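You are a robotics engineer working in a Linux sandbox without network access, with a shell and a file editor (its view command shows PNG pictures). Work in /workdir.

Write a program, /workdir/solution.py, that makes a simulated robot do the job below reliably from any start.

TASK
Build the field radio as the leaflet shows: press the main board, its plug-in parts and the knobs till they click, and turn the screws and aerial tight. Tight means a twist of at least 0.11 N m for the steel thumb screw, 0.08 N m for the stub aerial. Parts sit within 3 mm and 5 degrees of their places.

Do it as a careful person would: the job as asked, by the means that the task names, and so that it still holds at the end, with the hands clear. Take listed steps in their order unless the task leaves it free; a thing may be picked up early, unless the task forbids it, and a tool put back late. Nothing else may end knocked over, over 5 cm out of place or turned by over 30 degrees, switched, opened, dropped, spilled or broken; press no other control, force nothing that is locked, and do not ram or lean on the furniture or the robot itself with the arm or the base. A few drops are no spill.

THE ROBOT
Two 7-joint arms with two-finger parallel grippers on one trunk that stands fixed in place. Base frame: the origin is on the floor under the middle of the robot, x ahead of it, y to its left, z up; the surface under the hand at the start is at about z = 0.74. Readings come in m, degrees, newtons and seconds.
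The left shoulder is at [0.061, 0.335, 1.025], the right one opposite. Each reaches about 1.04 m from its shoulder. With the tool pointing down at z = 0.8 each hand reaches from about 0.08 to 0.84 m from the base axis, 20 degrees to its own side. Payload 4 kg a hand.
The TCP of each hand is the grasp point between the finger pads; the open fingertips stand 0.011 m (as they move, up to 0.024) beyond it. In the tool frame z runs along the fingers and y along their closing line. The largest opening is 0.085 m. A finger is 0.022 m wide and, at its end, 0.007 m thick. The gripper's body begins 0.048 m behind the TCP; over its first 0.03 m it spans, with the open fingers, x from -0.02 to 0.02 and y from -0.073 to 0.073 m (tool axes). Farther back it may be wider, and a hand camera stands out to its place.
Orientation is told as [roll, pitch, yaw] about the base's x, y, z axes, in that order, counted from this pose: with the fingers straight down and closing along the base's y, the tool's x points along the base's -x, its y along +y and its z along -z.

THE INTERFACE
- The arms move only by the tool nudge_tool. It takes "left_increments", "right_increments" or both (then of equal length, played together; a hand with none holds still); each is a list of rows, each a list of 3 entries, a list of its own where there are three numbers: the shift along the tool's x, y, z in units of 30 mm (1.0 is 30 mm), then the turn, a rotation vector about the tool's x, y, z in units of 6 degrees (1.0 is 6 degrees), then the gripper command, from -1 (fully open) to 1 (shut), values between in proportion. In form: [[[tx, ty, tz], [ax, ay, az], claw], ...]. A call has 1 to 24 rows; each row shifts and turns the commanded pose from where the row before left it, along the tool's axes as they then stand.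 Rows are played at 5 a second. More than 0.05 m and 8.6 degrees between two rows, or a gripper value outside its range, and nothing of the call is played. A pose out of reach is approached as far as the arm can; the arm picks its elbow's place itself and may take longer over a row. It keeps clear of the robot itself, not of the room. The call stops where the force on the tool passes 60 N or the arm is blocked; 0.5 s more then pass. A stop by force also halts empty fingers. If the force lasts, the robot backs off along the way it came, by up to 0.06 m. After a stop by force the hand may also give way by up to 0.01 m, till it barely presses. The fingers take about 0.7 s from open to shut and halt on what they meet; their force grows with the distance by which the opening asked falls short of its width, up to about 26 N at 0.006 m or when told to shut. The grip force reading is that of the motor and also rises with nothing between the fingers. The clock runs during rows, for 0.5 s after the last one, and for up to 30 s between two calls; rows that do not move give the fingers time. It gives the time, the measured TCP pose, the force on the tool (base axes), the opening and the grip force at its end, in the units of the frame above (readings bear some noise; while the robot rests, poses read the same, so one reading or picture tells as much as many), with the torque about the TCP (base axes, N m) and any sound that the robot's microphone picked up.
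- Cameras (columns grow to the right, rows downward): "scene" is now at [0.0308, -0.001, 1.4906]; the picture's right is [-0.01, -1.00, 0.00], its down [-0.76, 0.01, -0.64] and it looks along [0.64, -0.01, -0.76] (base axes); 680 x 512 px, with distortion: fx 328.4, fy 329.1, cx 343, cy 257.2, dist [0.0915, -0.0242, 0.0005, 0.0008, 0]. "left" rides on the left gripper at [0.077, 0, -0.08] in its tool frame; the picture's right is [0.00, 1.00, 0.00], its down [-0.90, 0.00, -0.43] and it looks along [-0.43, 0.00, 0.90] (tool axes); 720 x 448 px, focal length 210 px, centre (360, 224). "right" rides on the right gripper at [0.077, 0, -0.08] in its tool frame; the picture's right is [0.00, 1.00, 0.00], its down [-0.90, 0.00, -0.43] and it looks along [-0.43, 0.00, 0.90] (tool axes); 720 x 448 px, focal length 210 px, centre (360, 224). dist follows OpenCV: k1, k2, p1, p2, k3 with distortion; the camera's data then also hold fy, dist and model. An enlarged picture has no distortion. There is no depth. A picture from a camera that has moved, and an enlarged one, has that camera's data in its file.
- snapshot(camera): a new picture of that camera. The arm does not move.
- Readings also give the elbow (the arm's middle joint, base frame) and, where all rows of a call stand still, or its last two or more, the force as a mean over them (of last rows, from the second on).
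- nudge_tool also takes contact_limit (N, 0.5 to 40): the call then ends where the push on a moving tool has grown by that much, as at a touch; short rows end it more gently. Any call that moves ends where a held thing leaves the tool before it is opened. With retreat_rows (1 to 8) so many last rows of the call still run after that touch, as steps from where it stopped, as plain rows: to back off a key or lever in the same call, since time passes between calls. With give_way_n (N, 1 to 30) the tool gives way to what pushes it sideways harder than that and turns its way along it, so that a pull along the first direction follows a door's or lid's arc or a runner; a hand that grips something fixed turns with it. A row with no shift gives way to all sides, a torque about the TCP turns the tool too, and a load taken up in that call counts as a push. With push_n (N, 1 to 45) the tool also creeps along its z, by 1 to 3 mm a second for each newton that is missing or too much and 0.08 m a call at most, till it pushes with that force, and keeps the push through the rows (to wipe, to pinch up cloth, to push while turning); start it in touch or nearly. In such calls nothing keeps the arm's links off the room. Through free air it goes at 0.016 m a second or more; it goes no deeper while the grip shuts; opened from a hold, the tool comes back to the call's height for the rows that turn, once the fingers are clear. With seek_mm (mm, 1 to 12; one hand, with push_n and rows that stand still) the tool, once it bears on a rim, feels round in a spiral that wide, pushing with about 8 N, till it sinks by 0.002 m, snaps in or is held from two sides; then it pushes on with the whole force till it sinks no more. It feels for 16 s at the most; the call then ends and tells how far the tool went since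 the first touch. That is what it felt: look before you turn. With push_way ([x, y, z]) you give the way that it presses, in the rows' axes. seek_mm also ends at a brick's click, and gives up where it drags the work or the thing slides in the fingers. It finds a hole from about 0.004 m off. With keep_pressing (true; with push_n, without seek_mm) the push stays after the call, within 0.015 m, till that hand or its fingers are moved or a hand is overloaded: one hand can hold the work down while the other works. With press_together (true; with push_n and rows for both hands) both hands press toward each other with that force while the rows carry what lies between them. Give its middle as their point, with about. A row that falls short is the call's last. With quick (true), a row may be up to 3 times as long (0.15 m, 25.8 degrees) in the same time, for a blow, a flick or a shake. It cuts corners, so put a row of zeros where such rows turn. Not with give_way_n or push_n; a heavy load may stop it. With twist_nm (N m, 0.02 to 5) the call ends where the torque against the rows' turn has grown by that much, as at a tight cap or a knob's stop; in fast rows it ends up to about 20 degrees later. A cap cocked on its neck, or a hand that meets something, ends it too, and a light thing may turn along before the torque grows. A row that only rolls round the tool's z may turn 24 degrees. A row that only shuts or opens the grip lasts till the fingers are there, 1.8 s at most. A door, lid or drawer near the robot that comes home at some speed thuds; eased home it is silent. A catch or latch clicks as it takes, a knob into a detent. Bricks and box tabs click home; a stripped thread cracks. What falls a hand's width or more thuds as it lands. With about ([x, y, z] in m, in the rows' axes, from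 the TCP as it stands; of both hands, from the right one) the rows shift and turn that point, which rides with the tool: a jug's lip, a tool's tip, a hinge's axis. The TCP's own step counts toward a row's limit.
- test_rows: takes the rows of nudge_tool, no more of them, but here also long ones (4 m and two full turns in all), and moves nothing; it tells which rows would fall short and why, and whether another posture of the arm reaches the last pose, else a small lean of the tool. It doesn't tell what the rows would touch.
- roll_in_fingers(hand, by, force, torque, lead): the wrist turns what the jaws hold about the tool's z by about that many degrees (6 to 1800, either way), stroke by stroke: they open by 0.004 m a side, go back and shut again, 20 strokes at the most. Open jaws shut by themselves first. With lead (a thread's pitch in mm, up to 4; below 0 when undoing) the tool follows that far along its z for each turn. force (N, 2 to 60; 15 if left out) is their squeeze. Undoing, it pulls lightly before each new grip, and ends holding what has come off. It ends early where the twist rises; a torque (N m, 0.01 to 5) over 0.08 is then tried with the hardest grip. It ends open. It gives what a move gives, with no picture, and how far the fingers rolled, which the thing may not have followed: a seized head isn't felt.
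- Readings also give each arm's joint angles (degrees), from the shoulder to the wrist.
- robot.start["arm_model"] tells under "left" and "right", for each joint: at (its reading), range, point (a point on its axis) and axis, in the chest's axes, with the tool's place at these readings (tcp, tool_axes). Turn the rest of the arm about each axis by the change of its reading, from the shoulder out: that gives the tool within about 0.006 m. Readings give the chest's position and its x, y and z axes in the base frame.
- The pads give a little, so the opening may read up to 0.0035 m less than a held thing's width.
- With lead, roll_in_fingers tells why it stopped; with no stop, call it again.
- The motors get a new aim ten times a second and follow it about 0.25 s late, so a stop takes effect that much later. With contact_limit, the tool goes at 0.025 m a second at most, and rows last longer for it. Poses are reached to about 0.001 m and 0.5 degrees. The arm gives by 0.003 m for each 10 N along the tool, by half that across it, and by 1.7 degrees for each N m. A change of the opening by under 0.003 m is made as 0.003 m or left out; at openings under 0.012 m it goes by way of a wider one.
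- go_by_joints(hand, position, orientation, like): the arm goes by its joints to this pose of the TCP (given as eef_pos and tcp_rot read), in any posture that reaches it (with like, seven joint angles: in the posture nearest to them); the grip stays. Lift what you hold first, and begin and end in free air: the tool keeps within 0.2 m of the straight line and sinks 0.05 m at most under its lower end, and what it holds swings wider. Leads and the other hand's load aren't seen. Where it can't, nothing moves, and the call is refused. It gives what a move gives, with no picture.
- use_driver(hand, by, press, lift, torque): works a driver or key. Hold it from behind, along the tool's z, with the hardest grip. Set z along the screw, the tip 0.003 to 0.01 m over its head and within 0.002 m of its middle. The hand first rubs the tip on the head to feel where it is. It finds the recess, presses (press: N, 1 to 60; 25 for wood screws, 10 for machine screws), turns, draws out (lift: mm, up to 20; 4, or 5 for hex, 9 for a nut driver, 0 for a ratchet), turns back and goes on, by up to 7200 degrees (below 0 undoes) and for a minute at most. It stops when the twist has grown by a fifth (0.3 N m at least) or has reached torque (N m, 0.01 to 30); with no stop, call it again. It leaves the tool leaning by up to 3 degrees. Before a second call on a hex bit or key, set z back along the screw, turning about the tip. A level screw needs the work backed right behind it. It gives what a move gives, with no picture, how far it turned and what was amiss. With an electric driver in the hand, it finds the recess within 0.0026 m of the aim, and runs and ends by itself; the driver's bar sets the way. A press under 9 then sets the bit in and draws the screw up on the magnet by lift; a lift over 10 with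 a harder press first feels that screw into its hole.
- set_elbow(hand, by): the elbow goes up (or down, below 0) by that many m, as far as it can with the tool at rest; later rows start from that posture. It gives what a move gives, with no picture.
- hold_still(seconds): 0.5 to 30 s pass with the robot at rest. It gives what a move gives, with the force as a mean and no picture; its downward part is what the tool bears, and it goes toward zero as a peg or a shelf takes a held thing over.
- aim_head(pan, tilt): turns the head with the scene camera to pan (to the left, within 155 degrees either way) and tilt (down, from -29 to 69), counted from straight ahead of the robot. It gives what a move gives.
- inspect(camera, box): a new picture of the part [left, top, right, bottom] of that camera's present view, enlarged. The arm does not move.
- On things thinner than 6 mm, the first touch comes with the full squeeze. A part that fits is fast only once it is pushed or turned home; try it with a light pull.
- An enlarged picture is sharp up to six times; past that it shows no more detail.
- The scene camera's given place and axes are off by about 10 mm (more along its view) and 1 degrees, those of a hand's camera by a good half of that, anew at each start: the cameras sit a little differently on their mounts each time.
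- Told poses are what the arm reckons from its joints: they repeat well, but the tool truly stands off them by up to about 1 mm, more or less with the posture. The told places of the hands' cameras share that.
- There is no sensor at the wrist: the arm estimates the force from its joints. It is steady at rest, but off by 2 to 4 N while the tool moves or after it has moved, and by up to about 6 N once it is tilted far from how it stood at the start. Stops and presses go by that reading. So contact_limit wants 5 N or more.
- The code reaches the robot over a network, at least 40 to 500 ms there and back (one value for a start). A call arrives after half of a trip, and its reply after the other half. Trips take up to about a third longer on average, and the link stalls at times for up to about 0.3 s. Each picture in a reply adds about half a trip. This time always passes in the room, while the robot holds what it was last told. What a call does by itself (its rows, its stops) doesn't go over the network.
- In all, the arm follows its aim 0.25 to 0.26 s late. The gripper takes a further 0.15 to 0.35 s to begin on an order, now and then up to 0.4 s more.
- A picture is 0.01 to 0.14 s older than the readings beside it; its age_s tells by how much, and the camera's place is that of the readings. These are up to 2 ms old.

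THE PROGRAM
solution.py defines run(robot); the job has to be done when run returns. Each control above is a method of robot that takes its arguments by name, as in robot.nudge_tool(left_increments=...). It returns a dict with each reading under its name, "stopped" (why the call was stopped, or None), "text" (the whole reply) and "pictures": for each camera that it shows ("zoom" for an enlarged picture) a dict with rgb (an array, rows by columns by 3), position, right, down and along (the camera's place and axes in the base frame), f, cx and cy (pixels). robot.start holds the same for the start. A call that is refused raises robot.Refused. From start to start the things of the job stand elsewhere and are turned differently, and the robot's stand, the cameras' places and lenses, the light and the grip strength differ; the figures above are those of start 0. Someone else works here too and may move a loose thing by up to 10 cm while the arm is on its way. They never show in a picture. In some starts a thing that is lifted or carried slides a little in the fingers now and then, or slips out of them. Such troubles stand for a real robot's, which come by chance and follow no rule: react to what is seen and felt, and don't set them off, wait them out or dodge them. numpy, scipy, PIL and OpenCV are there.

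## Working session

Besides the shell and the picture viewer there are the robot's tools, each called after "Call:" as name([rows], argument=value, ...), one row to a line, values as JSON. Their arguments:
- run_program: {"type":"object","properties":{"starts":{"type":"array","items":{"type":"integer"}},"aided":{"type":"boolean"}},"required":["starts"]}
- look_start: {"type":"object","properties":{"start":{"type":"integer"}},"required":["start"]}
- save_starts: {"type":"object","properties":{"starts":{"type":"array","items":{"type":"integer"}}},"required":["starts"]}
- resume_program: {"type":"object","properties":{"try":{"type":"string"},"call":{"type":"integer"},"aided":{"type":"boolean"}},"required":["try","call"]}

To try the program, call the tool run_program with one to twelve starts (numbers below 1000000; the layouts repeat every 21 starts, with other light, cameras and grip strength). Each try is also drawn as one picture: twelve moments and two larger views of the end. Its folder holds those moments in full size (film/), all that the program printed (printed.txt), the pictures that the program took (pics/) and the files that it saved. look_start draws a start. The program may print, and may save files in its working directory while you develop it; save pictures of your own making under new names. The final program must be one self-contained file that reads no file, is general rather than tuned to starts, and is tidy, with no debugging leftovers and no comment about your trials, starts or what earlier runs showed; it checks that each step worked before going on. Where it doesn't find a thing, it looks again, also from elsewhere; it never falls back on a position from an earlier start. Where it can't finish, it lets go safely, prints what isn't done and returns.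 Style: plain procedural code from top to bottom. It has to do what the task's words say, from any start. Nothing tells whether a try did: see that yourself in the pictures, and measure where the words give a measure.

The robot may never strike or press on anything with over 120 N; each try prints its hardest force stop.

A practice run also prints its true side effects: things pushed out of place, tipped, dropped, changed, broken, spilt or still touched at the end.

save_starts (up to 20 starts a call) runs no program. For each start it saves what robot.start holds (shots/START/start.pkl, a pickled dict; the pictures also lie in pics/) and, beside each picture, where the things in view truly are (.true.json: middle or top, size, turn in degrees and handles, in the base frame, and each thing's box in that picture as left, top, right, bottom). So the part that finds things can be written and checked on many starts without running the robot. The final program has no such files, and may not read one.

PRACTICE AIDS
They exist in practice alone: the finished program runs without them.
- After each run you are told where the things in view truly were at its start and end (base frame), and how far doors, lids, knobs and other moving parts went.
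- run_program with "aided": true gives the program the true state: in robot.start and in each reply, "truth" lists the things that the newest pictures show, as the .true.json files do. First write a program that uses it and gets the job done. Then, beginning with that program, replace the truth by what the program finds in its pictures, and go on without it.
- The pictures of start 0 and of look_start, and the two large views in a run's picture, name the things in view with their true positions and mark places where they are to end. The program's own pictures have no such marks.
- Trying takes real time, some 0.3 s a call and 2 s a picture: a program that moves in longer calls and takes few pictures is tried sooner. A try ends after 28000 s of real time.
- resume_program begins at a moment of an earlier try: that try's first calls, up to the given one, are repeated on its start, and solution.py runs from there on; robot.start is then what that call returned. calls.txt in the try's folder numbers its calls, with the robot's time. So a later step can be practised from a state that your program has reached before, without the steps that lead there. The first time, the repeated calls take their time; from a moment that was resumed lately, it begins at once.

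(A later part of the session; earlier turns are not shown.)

```bash
cd /workdir && wc -l src/*.py && cat src/h_job.py
```

```text
   240 src/a_geometry.py
   136 src/b_models.py
   111 src/c_fit.py
   282 src/d_search.py
    93 src/d_world.py
   331 src/e_robot.py
   311 src/f_scene.py
   271 src/g_plan.py
   567 src/h_job.py
  2342 total


# ---------------------------------------------------------------- looking closely

# The turns about their own axes that change these parts but little from above.
LOOKALIKES = {'buzzer': np.arange(0, 360, 3), 'display': np.array([0, 180]), 'tuner': np.array([0, 180])}


def round_about(point, width):
    return point + box(width, width, -width / 4, width / 4)


def blocked(job, target, sights, *but):
    """Which of these lines of sight from a target are blocked."""
    return clearance(padded(relief_of(job, *but), 5), target + sights[:, None] * np.linspace(0.1, 1, 40)[:, None]) < 0


def stereo_views(job, hand, tool, thing):
    """Two near views of a thing from different sides, with the hand turned as it is at the tool pose."""
    target = middle_of(thing)
    offsets = grid(span(100, 25), span(100, 25), (40, 60, 80, 105, 130))
    tools = pose(offsets) @ tool
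    across, down, ahead = apply(inverse(tools @ MOUNT), target).T
    sights = apply(tools, MOUNT[:3, 3]) - target
    cost = (np.linalg.norm(sights, axis=1) / 80 + (angle_between(sights, Z) - 40).clip(0) / 15 + np.linalg.norm(offsets, axis=1) / 200
            + 10 * (np.abs(across / ahead) - 0.7).clip(0) + 10 * (np.abs(down / ahead + 0.35) - 0.3).clip(0)
            + 2 * blocked(job, target, sights, thing))
    usable = np.flatnonzero(in_reach(hand, tools, 2) & (headroom(job, hand, tools) > 15))
    if len(usable) < 2:
        job['beyond'][hand].append(tool)
        raise Trouble(f'the {hand} hand finds no room to look')
    pairs = cost[usable, None] + 1.2 * cost[usable] - angle_between(sights[usable, None], sights[usable]).clip(max=28) / 6
    views = []
    for i in np.unravel_index(pairs.argmin(), pairs.shape):
        travel(job, hand, tools[usable[i]])
        views.append(picture(job, hand, round_about(target, thing['model']['size'].max() + 25)))
    return views


def stands_up(T):
    return T[2, 2] > 0.94


def rolled_up(kind, T):
    """A round thing that lies on its side, told with its x axis upward."""
    lying = (kind == 'buzzer' or MODELS[kind]['fold'] == ROUND) and abs(T[2, 2]) < 0.94
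    return T @ spin(lying * np.degrees(np.arctan2(T[2, 1], T[2, 0])))


def at_rest(job, kind, T):
    """The pose nearest to T in which a thing would lie at rest, in the bar or on the level."""
    m, ups, T = MODELS[kind], ways_to_rest(kind), rolled_up(kind, T)
    for perch in perches(job, kind):
        if apart(m, T, perch) < 7:
            return perch
    T = about(swing(T[:3, :3] @ ups[(ups @ T[2, :3]).argmax()], Z), apply(T, m['middle'])) @ T
    return shift(z=-clearance(job['ground'], apply(T, m['corners']))) @ T


def fit_lying(job, views, thing):
    """The pose of a loose thing near its noted place, and how sure that is; lying at rest counts in favour of a pose."""
    kind, m = thing['kind'], thing['model']
    free, level = (1, 1, 1, 3, 3, 3), (1.5, 1.5, 0.4, 0.2, 0.2, 4)
    found = [polish(views, m, [thing['pose']], (3, 3, 3, 6, 6, 6))[0], fit_at(job, views, kind, middle_of(thing))[0]]
    found = [T for T in found if T is not None]
    fits = [(settle(views, m, T, free), 0) for T in found]
    fits += [(settle(views, m, refine(views, m, at_rest(job, kind, T), level, (2, 1.2, 0.8)), level), 0.1) for T in [thing['pose'], *found]]
    poses, favour = map(np.array, zip(*fits))
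    score = np.mean([[scores([view], m, T[None], grid(span(1, 0.5), span(1, 0.5), [0])).max() for T in poses] for view in views], 0)
    merit = np.array([support(views, m, T) for T in poses]) + 0.5 * score / max(score.max(), CLEAR[kind])
    DEV['fits'] = [(versus(kind, T), round(support(views, m, T), 2), round(s)) for T, s in zip(poses, score)] #dev
    best = (merit + favour).argmax()
    return poses[best], merit[best]


def pads_shown(views, m, T):
    """How clearly the views show the gold pads of a module where this pose puts them."""
    total = 0
    for view in views:
        gold = np.log(view['image'] + 12) @ np.float32((0, 1.5, -1))
        for dot in m['dots'][~hidden_by(m, m['dots'] + 0.1 * Z, apply(inverse(T), view['pose'][:3, 3]))]:
            middle, ring = (project(view, apply(T, dot + rod(width, 0, 0, sides=12))) for width in (0.8, 2.6))
            if shown(view, ring).all():
                middle, ring = (gold[tuple(uv.round().astype(int).T[::-1])] for uv in (middle, ring))
                total += np.clip((middle.max() - np.median(ring)) / 0.2 - 1, -1, 1)
    return total


def look_closely(job, hand, thing, tool):
    """Measures where a loose thing lies."""
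    kind, m, middle, before = thing['kind'], thing['model'], middle_of(thing), thing['pose']
    take_turn(job, hand)
    set_claw(job, hand, 85)
    views = stereo_views(job, hand, tool, thing)
    T, score = polish(views, m, [before], (3, 3, 3, 6, 6, 6))
    T, score = max((T, 1.05 * score), fit_at(job, views, kind, middle), key=lambda fit: fit[1])
    T = refine(views, m, T, (1, 1, 1, 3, 3, 3), (0.6, 0.4))
    keep('close', views, kind=kind, T=T, score=score, before=before) #dev
    log('close', kind, round(score), round(support(views, m, T), 2), 'moved', (apply(T, m['middle']) - middle).round(1), 'tilt', angle_between(T[:3, 2], Z).round(), versus(kind, T)) #dev
    if score < 0.5 * CLEAR[kind] and support(views, m, T) < 0.6:
        job['mistaken'].append((kind, middle))
        lose(thing, middle)
        raise Trouble(f'the {kind} is not where it was')
    thing['sure'] &= np.linalg.norm(apply(T, m['middle']) - middle) < 6
    if thing['sure']:
        T = min(T @ spin(LOOKALIKES[kind]), key=lambda twin: gap(twin, before)[1])
    elif (kind == 'buzzer' or m['fold'] == ROUND) and abs(T[2, 2]) < 0.94:
        T = T @ spin(np.degrees(np.arctan2(T[2, 1], T[2, 0])))
    put(thing, T)
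    update_relief(job)


def look_at_plug(job, hand, thing):
    """Finds from a low view of its plug which way round a standing part is turned."""
    kind, m, T = thing['kind'], thing['model'], thing['pose']
    ways = np.arange(0, 360, 30) if kind == 'buzzer' else np.array([-20, 0, 20, 160, 180, 200])
    sights = apply(T @ spin(ways), (1, 0, 0.5)) - T[:3, 3]
    sights = np.vstack([sights * distance for distance in (150, 190, 240)])
    cost = np.linalg.norm(sights, axis=1) / 60 + 9 * blocked(job, T[:3, 3], sights, thing)
    view = look(job, hand, zip(T[:3, 3] + sights, cost), round_about(middle_of(thing), 30))
    thing['sure'] = True
    if view:
        T = refine([view], m, T, (1, 1, 0.5, 1, 1, 1), (1.2, 0.8, 0.5))
        view['screens'] = [(model(m['solids'][1:]), T)]
        plug, turns = model(m['solids'][:1], 0.4), LOOKALIKES[kind]
        merit = np.array([support([view], plug, T @ spin(way), 0.35) for way in turns])
        merit = np.round(merit, 6) + 0.5 * (np.roll(merit, 1) + np.roll(merit, -1)) * (len(turns) > 2)
        keep('plug', [view], kind=kind, T=T) #dev
        put(thing, thing['pose'] @ spin(turns[merit.argmax()]))
        log('plug', kind, merit[:30].round(2), 'turned by', turns[merit.argmax()], versus(kind, thing['pose'])) #dev


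def measure_held(job, hand):
    """Finds how the thing sits between the fingers."""
    thing, held = job['held'][hand]
    m = thing['model']
    view = picture(job, hand, round_about(apply(tool_of(job, hand) @ held, m['middle']), m['size'].max() + 8))
    view['pose'] = inverse(view['tool']) @ view['pose']
    poses = about(turn(np.outer(span(24, 3), Y)), (fingertip(view['opening']) - 4) * Z) @ held
    rough = best_of([view], m, poses, grid(span(3, 1), [0], span(7, 1)), 0.6, 4, 1)
    reaches = (2, 1.4, 1, 0.7, 0.5) if m['size'].max() > 100 else (1.2, 0.8, 0.5, 0.4)
    fits = np.array([refine([view], m, T, (0.6, 0.4, 1.2, 1.5, 4, 1.5), reaches) for T in [held, *rough]])
    merit = np.array([support([view], m, T, 0.4) for T in fits]) - 0.12 * (np.arange(len(fits)) > 0)
    keep('held', [view], kind=thing['kind'], T=fits[merit.argmax()], before=held, fits=fits) #dev
    log('held', thing['kind'], merit.round(2), six_of(fits[merit.argmax()] @ inverse(held), apply(held, m['middle'])), versus(thing['kind'], view['tool'] @ fits[merit.argmax()])) #dev
    job['held'][hand] = thing, fits[merit.argmax()]


def followed(job, views, m, T):
    """Where a thing stands now that stood on the mat at T; None if the views don't show it."""
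    for view in views:
        if view['load']:
            blank(view, view['load'][0]['model']['solids'], view['tool'] @ view['load'][1], 4)
    spread = (1.5, 1.5, 1, 0.3, 0.3, 0.7)
    T = shift(*T[:2, 3], job['mat'][2, 3]) @ spin(rotvec_of(T)[2])
    fit = settle(views, m, best_fit(views, m, [T, refine(views, m, T, spread, (3, 2, 1.5))], spread), spread)
    if support(views, m, fit) < 0.5:
        fit = best_fit(views, m, [fit, home_in(views, m, T, 14)[0]], spread)
    keep('followed', views, kind='bar' if m is MODELS['bar'] else 'radio', T=fit, before=T, parts=[(t['kind'], t['seat']) for t in fitted(job)]) #dev
    log('bar' if m is MODELS['bar'] else 'radio', round(support(views, m, fit), 2), six_of(fit @ inverse(T), T[:3, 3]), 'at', fit[:3, 3].round(1)) #dev
    return fit if support(views, m, fit) > 0.25 else None


def measure_base(job, base, views):
    """Finds anew where the bar stands, or the case with all that is fitted to it."""
    if base['kind'] == 'bar':
        T = followed(job, views, base['model'], base['pose'])
        if T is None:
            lose(base, middle_of(base))
            raise Trouble('the bar is not where it was')
        put(base, T)
    elif (T := followed(job, views, job['radio'], base['pose'])) is not None:
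        for thing in fitted(job):
            put(thing, T @ thing['seat'])
    update_relief(job)


# ---------------------------------------------------------------- taking and putting down

def above_by(job, hand, tool):
    return tool_of(job, hand)[2, 3] - tool[2, 3]


def sink(job, hand, tool, limit):
    """Moves over a pose and then straight down to it, ready to stop at a touch; tells how far it fell short."""
    over = shift(z=above_by(job, hand, tool) - 2) @ tool
    play(job, hand, np.concatenate([straight(tool_of(job, hand), over), straight(over, tool, 4)]), contact_limit=limit)
    return above_by(job, hand, tool)


def lower(job, hand, tool, limit):
    height = np.clip(-headroom(job, hand, tool), 20, 60)
    travel(job, hand, shift(z=height) @ tool)
    return sink(job, hand, tool, limit)


def rise(job, hand, height=40):
    play(job, hand, drawn_in(hand, straight(tool_of(job, hand), shift(z=height) @ tool_of(job, hand), 12)))


def press(job, hand, force, **options):
    """Pushes down, and tells whether something clicked; a hard push is aimed a little inward, since the arm gives outward."""
    tool = tool_of(job, hand)
    way = unit(-Z - 0.15 * (force > 12) * unit(arm_of(hand, tool) * (1, 1, 0)))
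    reply = stay(job, hand, 8, push_n=force, push_way=(way @ tool[:3, :3]).tolist(), **options)
    return bool(re.search('heard:.*(snap|click)', reply['text']))


def pick_up(job, thing, seats):
    """Takes hold of a thing with a grip that serves to bring it nearer to a seat."""
    kind, plan = thing['kind'], plan_for(job, thing, seats)
    for _ in range(4):
        hand = plan['hand']
        look_closely(job, hand, thing, plan['tool'])
        if (seat := seat_under(job, thing, seats)) is not None:
            return seat_in(job, thing, seat)
        if kind in LOOKALIKES and stands_up(thing['pose']) and not thing['sure']:
            look_at_plug(job, hand, thing)
            plan = plan_for(job, thing, seats)
            continue
        plan = plan_for(job, thing, seats, hand)
        if plan['hand'] == hand and gap(plan['tool'], tool_of(job, hand))[1] < 40:
            break
    hand, opening = plan['hand'], plan['width'] + plan['spare']
    take_turn(job, hand)
    set_claw(job, hand, opening)
    short = lower(job, hand, plan['tool'], 10)
    if short < 2:
        grip(job, hand, 0)
    log('pick', kind, hand, 'short', round(short, 1), 'width', plan['width'], round(opening_of(job, hand), 1), 'lean', lean_of(plan['tool']).round(), 'spare', plan['spare'], 'off', six_of(inverse(plan['tool']) @ tool_of(job, hand), np.zeros(3))) #dev
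    if short >= 2 or abs(opening_of(job, hand) - plan['width']) > (10 if plan['rough'] else 3):
        grip(job, hand, opening)
        rise(job, hand)
        if thing['misses']:
            job['beyond'][hand].append(plan['tool'])
        thing['misses'] += 1
        raise Trouble(f'the fingers missed the {kind}')
    thing['taken at'] = tool_of(job, hand)
    off = about(inverse(thing['taken at']) @ plan['start'] @ plan['grip'], -20 * Z)
    job['held'][hand] = thing, about(step_of(np.r_[off[:3, 3], rotvec_of(off)] * (1, 0, 1, 0, 1, 0)), 20 * Z) @ inverse(plan['grip'])
    put(thing, None)
    update_relief(job)
    rise(job, hand, 35)
    measure_held(job, hand)
    if plan['rough']:
        set_down(job, hand, plan['goal'])


def let_go(job, hand):
    thing, held = job['held'][hand]
    put(thing, tool_of(job, hand) @ held)
    job['held'][hand] = None
    update_relief(job)
    grip(job, hand, opening_of(job, hand) + TIGHT)
    rise(job, hand)


def line_up(job, hand, base, seat):
    """Holds the thing just above a seat, which is given in the frame of its base; gives the tool's pose when it is home."""
    thing, views = job['held'][hand][0], []
    m = thing['model']
    lift = 5 - clearance(padded(relief_of(job), 2), apply(base['pose'] @ seat, m['edges'][:, 0]))
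    for height in (lift + 35, lift):
        travel(job, hand, shift(z=height) @ base['pose'] @ seat @ inverse(job['held'][hand][1]))
        measure_held(job, hand)
        if thing['kind'] != 'lid':
            views.append(picture(job, hand, round_about(apply(base['pose'], seat[:3, 3]), max(100, m['size'].max() + 60))))
            measure_base(job, base, views)
    return base['pose'] @ seat @ inverse(job['held'][hand][1])


def feed_in(job, hand, home, rim):
    """Lowers the held thing into an opening whose rim would stop it that far from home; tells whether it found the way in."""
    short = sink(job, hand, shift(z=-1) @ home, 6) - 1
    log('FEED', job['held'][hand][0]['kind'], 'short', round(short, 1), 'rim', rim, 'lean', lean_of(home).round(), 'off', (tool_of(job, hand) - home)[:2, 3].round(1)) #dev
    if rim - 1.5 < short < rim + 3:
        clicked = press(job, hand, 10, seek_mm=3)
        log('SOUGHT', 'short', round(above_by(job, hand, home), 1), 'off', (tool_of(job, hand) - home)[:2, 3].round(1)) #dev
        return clicked or above_by(job, hand, home) < max(short - 1.5, rim - 0.7)
    return short < rim


def set_down(job, hand, place):
    """Puts the held thing on the mat, or a screw into the bar."""
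    thing = job['held'][hand][0]
    if thing['kind'] == 'screw' and stands_up(place):
        bar = named(job, 'bar')[0]
        if not feed_in(job, hand, line_up(job, hand, bar, inverse(bar['pose']) @ place), 9):
            rise(job, hand)
            raise Trouble('the screw did not go into the bar')
    else:
        travel(job, hand, shift(z=25) @ place @ inverse(job['held'][hand][1]))
        measure_held(job, hand)
        short = sink(job, hand, shift(z=-2) @ place @ inverse(job['held'][hand][1]), 5)
        log('set down, short', round(short - 2, 1)) #dev
    let_go(job, hand)


def put_back(job, hand):
    """Returns the held thing to where it was taken from."""
    lower(job, hand, job['held'][hand][0]['taken at'], 5)
    let_go(job, hand)


# ---------------------------------------------------------------- the leaflet's steps

# In the leaflet's order: each part's seats in the case, and how far above them the rim of its opening would stop it.
BOARD, LID = shift(*BOARD_AT, 10.3), shift(z=32)
SEATS = {'board': [BOARD],
         'processor': [BOARD @ shift(-18, 0, 2.6)], 'tuner': [BOARD @ shift(-52, 0, 2.6)], 'display': [BOARD @ shift(56, 0, 2.6)],
         'crystal': [BOARD @ shift(5, 0, 2.6)], 'buzzer': [BOARD @ shift(25, 0, 2.6)],
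         'battery': [shift(*BAY_AT, 4.2)], 'shield': [BOARD @ shift(-52, 0, 1.6)],
         'lid': [LID],
         'screw': [LID @ shift(x, y, -2) for x, y in CORNERS],
         'knob': [LID @ shift(x, y, 9.5) for x, y in SHAFTS],
         'aerial': [LID @ shift(*STUD_AT, 10)]}
RIMS = {'board': 4.5, 'battery': 6.8, 'shield': 3.9, 'lid': 4, 'screw': 8.7, 'knob': 9.5}
KEYED = ('processor', 'tuner', 'display')
SILENT = ('battery', 'lid')
PRESS_AT = {'board': (5, 0, 9.6), 'processor': (0, 3, 11), 'lid': (-5, 10, 37)}


def case_of(job):
    return named(job, 'case')[0]


def free_seats(job, kind):
    """All the poses in which a part of this kind may still be fitted."""
    taken = [thing['seat'] for thing in named(job, kind) if thing['seat'] is not None]
    seats = [seat for seat in SEATS[kind] if all(gap(seat, other)[0] > 1 for other in taken)]
    return np.concatenate([twins_of(MODELS[kind], case_of(job)['pose'] @ seat) for seat in seats])


def on_show(job):
    """The fitted things that the lid doesn't hide."""
    closed = any(thing['kind'] == 'lid' for thing in fitted(job))
    return [thing for thing in fitted(job) if not closed or thing['kind'] in ('case', 'lid', 'screw', 'knob', 'aerial')]


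def update_radio(job):
    job['radio'] = model([carried(s, thing['seat']) for thing in on_show(job) for s in thing['model']['solids']], 2)
    update_relief(job)


def seat_in(job, thing, seat):
    thing['seat'] = seat
    put(thing, case_of(job)['pose'] @ seat)
    update_radio(job)


def seat_under(job, thing, seats):
    """That one of the seats, in the case's frame, in which a thing stands already; or None."""
    seat = seats[apart({**thing['model'], 'fold': 1}, thing['pose'], seats).argmin()]
    x, y, z = apply(inverse(seat), thing['pose'][:3, 3])
    if np.hypot(x, y) < 2 and z < (7.5 if thing['kind'] in TORQUES else 2) and gap(seat, thing['pose'])[1] < 12:
        return inverse(case_of(job)['pose']) @ seat


def unseat(job, thing):
    lose(thing, middle_of(thing))
    update_radio(job)
    raise Trouble(f"the {thing['kind']} is not in its place")


def sits_right(job, views, thing):
    """Whether the views show a fitted thing all the way down in its seat."""
    m, screens = thing['model'], [(other['model'], other['pose']) for other in on_show(job) if other is not thing]
    views = [{**view, 'screens': screens} for view in views]
    fits = [refine(views, m, shift(z=z) @ thing['pose'], (0.6, 0.6, 1, 2, 2, 2), (1, 0.7, 0.5)) for z in (0, 2.5, 5, 7.5)]
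    merit = np.array([support(views, m, T) for T in fits]) - (0, 0.05, 0.05, 0.05)
    log('sits', thing['kind'], merit.round(2), six_of(fits[merit.argmax()] @ inverse(thing['pose']), middle_of(thing)), versus(thing['kind'], thing['pose'])) #dev
    return merit.max() > 0.3 and apart(m, thing['pose'], fits[merit.argmax()]) < 2


def confirm(job, hand, thing):
    views = [picture(job, hand, round_about(middle_of(thing), max(100, thing['model']['size'].max() + 30)))]
    measure_base(job, case_of(job), views)
    thing['fast'] = sits_right(job, views, thing)


def review(job):
    """Looks the radio over from two sides; what doesn't seem to sit right will be pressed or turned again."""
    case = case_of(job)
    middle, points = case['pose'][:3, 3], apply(case['pose'], box(230, 130, 0, 60))
    hand = 'left' if middle[1] > 0 else 'right'
    views = [look(job, hand, [(middle + (-back, side * away, 210), 0) for back in (60, 120) for away in (60, 110)], points) for side in (-1, 1)]
    views = [view for view in views if view]
    if views:
        measure_base(job, case, views)
        hidden = ['case'] + ['tuner'] * bool(named(job, 'shield')[0]['fast'])
        for thing in on_show(job):
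            thing['fast'] &= thing['kind'] in hidden or sits_right(job, views, thing)


def turn_tight(job, hand, thing):
    """Rolls a screw or the aerial in the fingers till the twist is reached, and leaves it."""
    kind, (middle, _, width, _) = thing['kind'], PINCHES[thing['kind']][0]
    for _ in range(9):
        text = call(job, 'roll_in_fingers', hand=hand, by=540, torque=TORQUES[kind], lead=1.0)['text']
        tight = 'rose to the torque' in text
        log('ROLLED', kind, 'axis off', (apply(tool_of(job, hand), (fingertip(width) - 5) * Z) - apply(thing['pose'], middle)).round(1), 'lean', lean_of(tool_of(job, hand)).round(1)) #dev
        tight = tight or DEV.get('quick', lambda job, thing: False)(job, thing) #dev
        if tight or 'nothing' in text:
            break
        set_claw(job, hand, width + ROOMY)
        move(job, hand, pose(apply(thing['pose'], middle), tool_of(job, hand)[:3, :3]) @ shift(z=5 - fingertip(width)), contact_limit=10)
    grip(job, hand, 85 if kind == 'aerial' else width + ROOMY)
    rise(job, hand, 80 if kind == 'aerial' else 40)
    if not tight:
        unseat(job, thing)


def insert(job, hand, goal):
    """Fits the held thing into its seat."""
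    thing, case = job['held'][hand][0], case_of(job)
    kind, seat = thing['kind'], inverse(case['pose']) @ goal
    home = line_up(job, hand, case, seat)
    checkpoint(job, 'lined up ' + kind) #dev
    if not feed_in(job, hand, home, RIMS.get(kind, 7)):
        rise(job, hand)
        thing['misses'] += 1
        thing['sure'] = kind in KEYED[1:]
        if kind in KEYED[1:]:
            job['held'][hand] = thing, job['held'][hand][1] @ spin(180)
        if thing['misses'] % 2 == 0:
            job['beyond'][hand] += [home] * (thing['misses'] > 2)
            raise Trouble(f'the {kind} did not go in')
        return
    if kind in TORQUES:
        press(job, hand, 5)
        log('PRESSED', kind, 'short', round(above_by(job, hand, home), 1)) #dev
        job['held'][hand] = None
        seat_in(job, thing, seat)
        turn_tight(job, hand, thing)
        return confirm(job, hand, thing)
    for force in (12,) if kind in SILENT else (20, 28):
        clicked = press(job, hand, force)
        log('PRESSED', kind, force, clicked, 'short', round(above_by(job, hand, home), 1)) #dev
        if clicked:
            break
    home = (clicked or kind in SILENT) and above_by(job, hand, home) < 2
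    let_go(job, hand)
    seat_in(job, thing, seat)
    if home:
        confirm(job, hand, thing)


def handiest(job, tools, extra):
    """Of these tool poses, leaned at need, the one that either hand takes most easily."""
    options = [(hand, leaned(hand, tools)) for hand in HANDS]
    costs = np.array([strain(job, hand, poses) + lean_of(poses) / 4 + extra(poses) for hand, poses in options])
    h, i = np.unravel_index(costs.argmin(), costs.shape)
    if not np.isfinite(costs[h, i]):
        raise Trouble('no hand gets there')
    return HANDS[h], options[h][1][i]


def come_over(job, hand, tool, opening):
    """Brings the empty hand above a pose at the radio and looks; gives that pose as the radio now stands."""
    case = case_of(job)
    local = inverse(case['pose']) @ tool
    take_turn(job, hand)
    set_claw(job, hand, opening)
    travel(job, hand, shift(z=45) @ tool)
    measure_base(job, case, [picture(job, hand, round_about(apply(tool, 24 * Z), 110))])
    return case['pose'] @ local


def secure(job, thing):
    """Turns a fitted thing tight once more, or presses it home with the fingertips and feels how high it stands."""
    kind, upright = thing['kind'], spin(np.arange(0, 360, 15)) @ DOWN
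    if kind in TORQUES:
        middle, _, width, _ = PINCHES[kind][0]
        hand, tool = handiest(job, pose(apply(thing['pose'], middle)) @ upright @ shift(z=5 - fingertip(width)), lambda poses: 0)
        tool = come_over(job, hand, tool, 85 if kind == 'aerial' else width + ROOMY)
        if sink(job, hand, tool, 10) > 4:
            rise(job, hand)
            unseat(job, thing)
        turn_tight(job, hand, thing)
    else:
        tips, top = gripper_points(0)[0], apply(thing['pose'], PRESS_AT.get(kind, thing['model']['size'] * Z))
        relief = relief_of(job)
        hand, tool = handiest(job, pose(top) @ upright @ shift(z=-fingertip(0)), lambda poses: -clearance(padded(relief, 1), apply(poses, tips)))
        tool = come_over(job, hand, shift(z=-clearance(relief, apply(tool, tips))) @ tool, 0)
        if sink(job, hand, shift(z=-4) @ tool, 6) > 1:
            press(job, hand, 15 if kind in SILENT else 34)
        height = above_by(job, hand, tool)
        log('FELT', kind, round(height, 1), versus(kind, thing['pose'])) #dev
        rise(job, hand)
        if not -3 < height < 2:
            unseat(job, thing)
    thing['fast'] = True


def work_left(job):
    """The kinds of part, in the leaflet's order, that are not all fast yet."""
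    return [kind for kind in SEATS if sum(thing['fast'] for thing in named(job, kind)) < len(SEATS[kind])]


def hand_with(job, thing):
    return next((hand for hand in HANDS if job['held'][hand] and job['held'][hand][0] is thing), None)


def advance(job, kind):
    """Does the next bit of work on the parts of one kind."""
    things = [thing for thing in named(job, kind) if not thing['fast'] and (thing['pose'] is not None or hand_with(job, thing))]
    if kind == 'screw' and missing(job, 'bar') and not any(job['held'].values()):
        return search(job, 'bar')
    if not things:
        return search(job, kind)
    thing = min(things, key=lambda thing: (not hand_with(job, thing), thing['seat'] is None, thing['troubles'], 'taken at' not in thing))
    job['at work'], hand = thing, hand_with(job, thing)
    if thing['seat'] is not None:
        secure(job, thing)
    elif hand:
        plan = plan_for(job, thing, free_seats(job, kind), hand)
        (insert if plan['seated'] else set_down)(job, hand, plan['goal'])
    else:
        pick_up(job, thing, free_seats(job, kind))
    if thing['fast']:
        job['beyond'] = {hand: [] for hand in HANDS}
        if kind in ('shield', 'aerial') and kind not in job['reviewed']:
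            job['reviewed'].append(kind)
            review(job)


def free_hands(job):
    for hand in HANDS:
        if job['held'][hand]:
            put_back(job, hand)


def attempt(step, job, *arguments):
    """Tells whether a step went through."""
    try:
        step(job, *arguments)
    except Trouble as trouble:
        print(f'Trouble: {trouble}.')
        log('TROUBLE', trouble) #dev
        update_relief(job)
        return False
    return True


def run(robot):
    job = new_job(robot)
    if any(attempt(survey, job) for _ in range(3)):
        build(job)
    finish(job)


def build(job):
    steps = dict.fromkeys(SEATS, 0)
    while (kinds := work_left(job)) and steps[kinds[0]] < 20 + 10 * len(SEATS[kinds[0]]):
        steps[kinds[0]] += 1
        checkpoint(job, kinds[0]) #dev
        if not attempt(advance, job, kinds[0]):
            if job['at work']:
                job['at work']['troubles'] += 1
            attempt(free_hands, job)


def finish(job):
    attempt(free_hands, job)
    for hand in HANDS:
        attempt(park, job, hand)
    print(f"Not done: {', '.join(work_left(job))}." if work_left(job) else 'The radio is built.')
```

```bash
cd /workdir && cat src/a_geometry.py src/b_models.py
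```

```text
import functools
import itertools
import re

import cv2
import numpy as np
from scipy.optimize import least_squares
from scipy.spatial import ConvexHull
from scipy.spatial.transform import Rotation

cv2.setNumThreads(1)


# ---------------------------------------------------------------- poses (4 x 4, mm and degrees)

X, Y, Z = np.eye(3)
ROUND = 24


def unit(v):
    return np.asarray(v) / np.maximum(np.linalg.norm(v, axis=-1, keepdims=True), 1e-12)


def pose(position=(0, 0, 0), axes=np.eye(3)):
    """A pose, or a stack of them."""
    T = np.zeros(np.broadcast_shapes(np.shape(position)[:-1], np.shape(axes)[:-2]) + (4, 4))
    T[..., :3, :3] = axes
    T[..., :3, 3] = position
    T[..., 3, 3] = 1
    return T


def shift(x=0.0, y=0.0, z=0.0):
    return pose((x, y, z))


def turn(rotvec):
    return pose(axes=Rotation.from_rotvec(rotvec, degrees=True).as_matrix())


def inverse(T):
    back = np.swapaxes(T[..., :3, :3], -1, -2)
    return pose(-(back @ T[..., :3, 3:])[..., 0], back)


def apply(T, points):
    points = np.asarray(points, float)
    return points @ np.swapaxes(T[..., :3, :3], -1, -2) + (T[..., None, :3, 3] if T.ndim > 2 and points.ndim > 1 else T[..., :3, 3])


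def rotvec_of(T):
    return Rotation.from_matrix(T[..., :3, :3]).as_rotvec(degrees=True)


def angle_between(a, b):
    return np.degrees(np.arccos(np.clip(np.sum(unit(a) * unit(b), -1), -1, 1)))


def swing(a, b):
    """The shortest rotation that takes direction a to direction b."""
    axis = np.cross(a, b) + 1e-9 * np.cross(a, (0.8, 0.6, 0.1))
    return turn(unit(axis) * np.asarray(angle_between(a, b))[..., None])


def about(T, point):
    """T carried out about a point instead of the origin."""
    return pose(point) @ T @ pose(-np.asarray(point))


def step_of(six):
    return pose(six[:3]) @ turn(six[3:])


def gap(A, B):
    """Distance and angle between two poses."""
    return np.linalg.norm(A[..., :3, 3] - B[..., :3, 3], axis=-1), np.linalg.norm(rotvec_of(inverse(A) @ B), axis=-1)


def spin(degrees):
    return turn(np.multiply.outer(degrees, Z))


def wrapped(degrees):
    return (degrees + 180) % 360 - 180


# ---------------------------------------------------------------- solids and models

def prism(outline, z0, z1):
    return np.array([(x, y, z) for z in (z0, z1) for x, y in outline])


def box(w, d, z0, z1, x=0.0, y=0.0):
    return prism([(x + i * w / 2, y + j * d / 2) for i in (-1, 1) for j in (-1, 1)], z0, z1)


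def wedge(near, far, d, z0, z1, x=0.0):
    """A trapezoid prism, as the keyed plugs and sockets are."""
    return prism([(x + i * w / 2, y) for i in (-1, 1) for w, y in ((near, -d / 2), (far, d / 2))], z0, z1)


def lathe(profile, x=0.0, y=0.0, sides=32):
    """A turned shape from (diameter, height) pairs."""
    a = np.arange(sides) * 2 * np.pi / sides
    return np.vstack([np.c_[x + d / 2 * np.cos(a), y + d / 2 * np.sin(a), np.full(sides, z)] for d, z in profile])


def rod(d, z0, z1, x=0.0, y=0.0, sides=32):
    return lathe([(d, z0), (d, z1)], x, y, sides)


def rounded(w, d, z0, z1, r, x=0.0, y=0.0):
    corners = box(w - 2 * r, d - 2 * r, z0 + r, z1 - r, x, y)
    octant = unit(np.array([v for v in itertools.product(range(4), repeat=3) if sum(v) == 3], float))
    return np.vstack([c + r * octant * np.sign(c - corners.mean(0)) for c in corners])


def solid(points, material, hollow=None, ribbed=False):
    """A convex solid, less an optional convex hollow."""
    return {'hull': ConvexHull(points), 'material': material, 'ribbed': ribbed,
            'hollow': None if hollow is None else ConvexHull(hollow)}


def carried(s, T):
    """A solid moved to a pose."""
    return solid(apply(T, s['hull'].points), s['material'], s['hollow'] and apply(T, s['hollow'].points), s['ribbed'])


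def planes_of(hull):
    return hull.equations[np.unique(hull.equations.round(4) + 0.0, axis=0, return_index=True)[1]]


def edge_samples(hull, spacing):
    """Points along a hull's edges, each with its tangent and the normals of its two faces."""
    segments = []
    for i, (corners, neighbours) in enumerate(zip(hull.simplices, hull.neighbors)):
        for k, j in enumerate(neighbours):
            if j > i and hull.equations[i, :3] @ hull.equations[j, :3] < 0.9999:
                segments.append([*hull.points[np.delete(corners, k)], hull.equations[i, :3], hull.equations[j, :3]])
    a, b, n1, n2 = np.array(segments).transpose(1, 0, 2)
    length = np.linalg.norm(b - a, axis=1)
    ends = np.cumsum(length)
    s = np.arange(spacing / 2, ends[-1], spacing)
    i = np.searchsorted(ends, s)
    return np.stack([b[i] + (a - b)[i] * ((ends[i] - s) / length[i])[:, None], unit(b - a)[i], n1[i], n2[i]], 1)


def face_samples(hull, spacing):
    """Points spread evenly over a hull's faces, each with its normal."""
    a, b, c = hull.points[hull.simplices].transpose(1, 0, 2)
    ends = np.cumsum(np.linalg.norm(np.cross(b - a, c - a), axis=1) / 2)
    s = np.arange(spacing ** 2 / 2, ends[-1], spacing ** 2)
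    i = np.searchsorted(ends, s)
    u, v = (np.arange(len(s))[:, None] * [0.754878, 0.569840] % 1).T
    u, v = np.where(u + v > 1, [1 - u, 1 - v], [u, v])
    return np.stack([a[i] + (b - a)[i] * u[:, None] + (c - a)[i] * v[:, None], hull.equations[i, :3]], 1)


def model(solids, spacing=1.0, fold=1, usual=(0,), dots=()):
    """Solids with what the cameras and the planner need of them.

    fold is how often the shape repeats about z; usual lists the tilts at which it likes to lie; dots are small marks on its top.
    """
    edges, faces, materials, ribbed, edge_owner, shapes = [], [], [], [], [], []
    for k, s in enumerate(solids):
        outer = planes_of(s['hull'])
        inner = None if s['hollow'] is None else planes_of(s['hollow'])
        shapes.append((outer, inner, s['hull'].points.mean(0), np.ptp(s['hull'].points, axis=0)))
        e, f = edge_samples(s['hull'], spacing), face_samples(s['hull'], 2 * spacing)
        if inner is not None:
            e = np.vstack([e, edge_samples(s['hollow'], spacing) * np.array([1, 1, -1, -1])[:, None]])
            walls = face_samples(s['hollow'], 2 * spacing) * np.array([1, -1])[:, None]
            walls = walls[depth_in(outer, walls[:, 0]) > 0.05]
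            f = np.vstack([f[depth_in(inner, f[:, 0]) < -0.05], walls])
        for other in solids[k + 1:]:
            if other['hollow'] is None:
                f = f[depth_in(planes_of(other['hull']), f[:, 0] + 0.03 * f[:, 1]) < 0]
        edges.append(e)
        faces.append(f)
        edge_owner += [k] * len(e)
        materials += [s['material']] * len(f)
        ribbed.extend(s['ribbed'] & (np.abs(f[:, 1, 2]) < 0.1) & (depth_in(outer, f[:, 0]) < 0.1))
    corners = np.vstack([s['hull'].points for s in solids])
    edges = np.vstack(edges)
    return {'solids': solids, 'shapes': shapes, 'spacing': spacing, 'edges': edges, 'edge_owner': np.array(edge_owner),
            'smooth': np.sum(edges[:, 2] * edges[:, 3], 1) > 0.75, 'faces': np.vstack(faces),
            'materials': np.array(materials), 'ribbed': np.array(ribbed), 'usual': np.array(usual),
            'dots': np.reshape(dots, (-1, 3)), 'corners': corners[ConvexHull(corners).vertices],
            'middle': (corners.min(0) + corners.max(0)) / 2, 'size': np.ptp(corners, axis=0), 'fold': fold, 'aspects': {}}


def depth_in(planes, points):
    return -(points @ planes[:, :3].T + planes[:, 3]).max(1)


def inside(m, points, grow):
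    """Which points lie in a model's solids."""
    return np.any([(depth_in(outer, points) > -grow) & (inner is None or depth_in(inner, points) < grow)
                   for outer, inner, _, _ in m['shapes']], 0)


def crossing(planes, points, eye, grow):
    """From where to where the lines from the points to the eye run inside a convex shape."""
    a = points @ planes[:, :3].T + (planes[:, 3] - grow)
    b = planes[:, :3] @ eye + (planes[:, 3] - grow)
    t = a / (a - b + 1e-12)
    return np.where(a > b, t, 0).max(1).clip(0), np.where(a <= b, t, 1).min(1).clip(max=1)


def hidden_by(m, points, eye, grow=-0.08):
    """Which points the model hides from the eye; all in the model's frame."""
    hidden = np.zeros(len(points), bool)
    rays = unit(points - eye)
    for outer, inner, middle, size in m['shapes']:
        off = np.linalg.norm(np.cross(middle - eye, rays), axis=1)
        i = np.flatnonzero(~hidden & (off < 0.75 * np.linalg.norm(size) + grow))
        if len(i):
            t0, t1 = crossing(outer, points[i], eye, grow)
            blocked = t0 < t1
            if inner is not None:
                h0, h1 = crossing(inner, points[i], eye, -grow)
                blocked &= (h0 > t0) | (h1 < t1)
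            hidden[i] = blocked
    return hidden


def visible_edges(m, eye):
    point, _, n1, n2 = m['edges'].transpose(1, 0, 2)
    a, b = np.sum(n1 * (eye - point), 1) > 0, np.sum(n2 * (eye - point), 1) > 0
    seen = np.where(m['smooth'], a != b, a | b)
    seen[seen] = ~hidden_by(m, point[seen], eye)
    return seen


def visible_faces(m, eye):
    point, normal = m['faces'].transpose(1, 0, 2)
    facing = np.sum(normal * unit(eye - point), 1).clip(0)
    seen = np.flatnonzero(facing > 0)
    facing[seen[hidden_by(m, point[seen], eye)]] = 0
    return facing


# ---------------------------------------------------------------- the radio's parts (mm; x to the right, y to the back)

CORNERS = [(-100, 50), (100, 50), (-100, -50), (100, -50)]
SHAFTS = [(-58, -38), (-8, -38), (42, -38)]
BOARD_HOLES = [(-74, -23), (-74, 23), (74, -23), (74, 23)]
BOARD_AT = (-12, 10)
BAY_AT = (87, 0)
STUD_AT = (82, 8)
BAR_HOLES = (-90, -30, 30, 90)


def case_solids():
    solids = [solid(box(220, 120, 0, 36), 'olive', box(214, 114, 3, 36)),
              solid(box(31.4, 53.4, 3, 11, *BAY_AT), 'black', box(27.4, 49.4, 3, 11, *BAY_AT))]
    solids += [solid(rod(14, 3, 36, x, y), 'olive', rod(6.4, 20, 36, x, y)) for x, y in CORNERS]
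    for x, y in np.sign(CORNERS):
        solids += [solid(box(8, 30, 0, 13, 114.3 * x, 53.3 * y), 'wood'), solid(box(22, 8, 0, 13, 99 * x, 64.3 * y), 'wood')]
    for x, y in SHAFTS:
        solids += [solid(rod(15.2, 3, 21, x, y), 'metal'), solid(lathe([(6, 21), (6, 50), (4.4, 51)], x, y), 'metal')]
    for x, y in BOARD_HOLES:
        x, y = x + BOARD_AT[0], y + BOARD_AT[1]
        solids += [solid(rod(7.2, 3, 9, x, y), 'metal'), solid(lathe([(3.7, 9), (3.7, 14), (1.7, 15)], x, y), 'metal')]
    return solids


def board_solids():
    top = 1.6
    solids = [solid(box(160, 56, 0, top), 'green'),
              solid(box(34.4, 44.4, top, 5.5, -52, 0), 'metal', box(30.6, 40.6, top, 5.5, -52, 0)),
              solid(wedge(21, 13, 11.7, top, 9.6, -52), 'red', wedge(15.5, 10.5, 7.5, top, 9.6, -52)),
              solid(wedge(23.5, 16.5, 12.7, top, 9.6, -18), 'blue', wedge(18.3, 13.7, 8.5, top, 9.6, -18)),
              solid(box(11.7, 17.7, top, 9.6, 5), 'grey', box(7.5, 13.5, top, 9.6, 5)),
              solid(box(11.7, 11.7, top, 9.6, 25), 'black', box(7.5, 7.5, top, 9.6, 25)),
              solid(wedge(31, 22, 11.7, top, 9.6, 56), 'purple', wedge(25.5, 19.5, 7.5, top, 9.6, 56))]
    return solids + [solid(rod(4.5, top - 0.05, top, x, y), 'hole') for x, y in BOARD_HOLES]


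def lid_solids():
    top = 7
    solids = [solid(box(220, 120, 4, top), 'olive', box(34, 22, 4, top, 44, 10)),
              solid(rounded(85, 12.2, 25.5, 37, 2.5, -21, 10), 'black'),
              solid(apply(shift(*STUD_AT) @ spin(30), rod(13.4, top, 10, sides=6)), 'brass'), solid(rod(6, 10, 17, *STUD_AT), 'metal')]
    solids += [solid(rod(9, top, 25, x, 10), 'olive') for x in (-56, 14)]
    solids += [solid(rod(7, top - 0.05, top, x, y), 'hole') for x, y in CORNERS]
    return solids + [solid(rod(9, top - 0.05, top, x, y), 'hole') for x, y in SHAFTS]


def holder(w, d):
    return model([solid(box(w + 10, d + 10, 0, 12), 'black', box(w + 2, d + 2, 0, 12))], fold=2)


MODELS = {
    'mat': model([solid(box(860, 340, -12, 0), 'mat')], 6),
    'bar': model([solid(box(200, 20, 0, 12), 'black')] + [solid(rod(7, 11.95, 12, x), 'hole') for x in BAR_HOLES], 1.5, 2),
    'tuner holder': holder(15, 7),
    'processor holder': holder(18, 8),
    'display holder': holder(25, 7),
    'crystal holder': holder(7, 13),
    'buzzer holder': holder(7, 7),
    'case': model(case_solids(), 2.5),
    'board': model(board_solids(), 1.5),
    'lid': model(lid_solids(), 2.5),
    'tuner': model([solid(wedge(15, 10, 7, 0, 7), 'black'), solid(box(21, 30, 7, 8.6), 'red'),
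                    solid(box(14.7, 18, 8.6, 15.6), 'metal')],
                   dots=[(1.2, 12.7, 8.6), (6.3, 12.7, 8.6), (-8.1, 12.6, 8.6), (8.1, 10.8, 8.6), (-8.1, 10.6, 8.6)]),
    'processor': model([solid(wedge(18, 13, 8, 0, 7), 'black'), solid(box(24, 40, 7, 8.6), 'blue'),
                        solid(box(16, 16, 8.6, 11, 0, 8), 'black'), solid(box(18, 9, 8.6, 16.6, 0, -12), 'black')]),
    'display': model([solid(wedge(25, 19, 7, 0, 7), 'black'), solid(box(38, 28, 7, 8.6), 'purple'),
                      solid(box(34, 22, 8.6, 17.6), 'black'), solid(box(29, 15, 17.6, 17.8), 'screen')],
                     dots=[(2, 11.8, 8.6), (16.4, -11.9, 8.6)]),
    'crystal': model([solid(box(7, 13, 0, 7), 'black'), solid(rounded(13, 21, 7, 16, 2), 'metal')], fold=2, usual=(70, 90)),
    'buzzer': model([solid(box(7, 7, 0, 7), 'black'), solid(lathe([(15, 7), (15, 17.4), (14, 18)]), 'black'),
                     solid(rod(2.8, 18, 18.1), 'brass')], fold=4, usual=(0, 90, 180), dots=[(0, 0, 18.1)]),
    'battery': model([solid(rounded(26, 48, 0, 18, 2.5), 'orange'), solid(rounded(26.1, 16.3 + 5, -0.05, 18.05, 2.5).clip((-99, -8.15, -99), (99, 8.15, 99)), 'black')], fold=2, usual=(0, 90)),
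    'shield': model([solid(box(30, 40, 0, 21), 'metal', box(28, 38, 0, 20))], fold=2,
                    dots=[(x, y, 21) for x in (-8, 0, 8) for y in (-12, -4, 4, 12)]),
    'screw': model([solid(lathe([(4, 0), (6, 1), (6, 9)]), 'steel'), solid(rod(11.6, 9, 15), 'steel'),
                    solid(rod(20, 15, 25), 'steel', ribbed=True)], fold=ROUND, usual=(0, 65, 90)),
    'knob': model([solid(lathe([(22.3, 0), (22.3, 15), (19, 17)]), 'black', rod(8, 0, 12), True), solid(rod(15.2, 17, 17.1), 'metal')], fold=ROUND, usual=(0, 90, 180)),
    'aerial': model([solid(rod(15, 0, 11.5), 'brass'), solid(lathe([(14, 11.5), (14, 45), (9, 92), (7, 95)]), 'black')], 1.5, ROUND),
}


# ---------------------------------------------------------------- the gripper (tool frame)

def fingertip(opening):
    """How far the fingertips stand beyond the TCP."""
    return np.sqrt(57.5 ** 2 - (opening / 2 - 5.5) ** 2) - 33.1


def slab(half_width, outline, side=1):
    """A plate of the finger linkage, from its (y, z) outline."""
    return np.array([(x, side * y, z) for x in (-half_width, half_width) for y, z in outline])


def pad_solids(opening):
    tip = fingertip(opening)
    outline = [(side * x, tip - z) for side in (-1, 1) for x, z in ((11, 37.5), (11, 5), (10.3, 2.5), (8.5, 0.7), (6, 0))]
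    return [solid(np.array([(x, side * (opening / 2 + y), z) for x, z in outline for y in layer]), material)
            for side in (-1, 1) for layer, material in (((0, 1.5), 'black'), ((1.5, 7), 'grey'))]


def finger_solids(opening):
    y, z = opening / 2, fingertip(opening)
    crank = np.radians(45.6 * (1 - opening / 85) - 7)
    cy, cz = 30.6 + 31.7 * np.cos(crank), -83.5 + 31.7 * np.sin(crank)
    back = [(y + 7, z - 5), (y + 11, z - 5), (y + 13.5, z - 10), (y + 14, z - 38), (y + 7, z - 38)]
    knuckle = [(y + 1, z - 46), (y + 3, z - 39), (y + 13, z - 38), (y + 15, z - 45), (20, -82), (6, -78)]
    link = [(y + 12, z - 34), (y + 28, z - 44), (y + 33, z - 51), (cy + 7, cz), (cy, cz - 7), (25, -90)]
    return [solid(slab(half, outline, side), 'black') for side in (-1, 1)
            for half, outline in ((7.5, back), (19.5, knuckle), (16, link))]


def body_solids():
    return [solid(box(60, 50, -80, -62), 'black'), solid(rod(78, -150, -72, sides=16), 'black'),
            solid(rod(94, -355, -145, sides=16), 'white'), solid(box(34, 30, -114, -78, 84), 'black'),
            solid(box(50, 14, -125, -95, 55), 'black'), solid(box(30, 36, -132, -90, -47), 'black'),
            solid(box(50, 94, -205, -140, 62), 'white')]


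@functools.cache
def gripper_points(opening):
    """Points on the fingers' ends (closely set) and on the rest of the hand, for collision checks."""
    def skin(solids, spacing):
        return np.vstack([s['hull'].points for s in solids] + [edge_samples(s['hull'], spacing)[:, 0] for s in solids]
                         + [face_samples(s['hull'], 1.5 * spacing)[:, 0] for s in solids])

    def thinned(points, cell):
        return points[np.unique(np.round(points / cell), axis=0, return_index=True)[1]]

    fingers = finger_solids(opening)
    near = thinned(skin(pad_solids(opening) + fingers[::3], 2.5), 1.5)
    far = thinned(skin(fingers[1::3] + fingers[2::3], 7), 6)
    return near[near[:, 2] > fingertip(opening) - 30], np.vstack([far, thinned(skin(body_solids(), 14), 10)])
```

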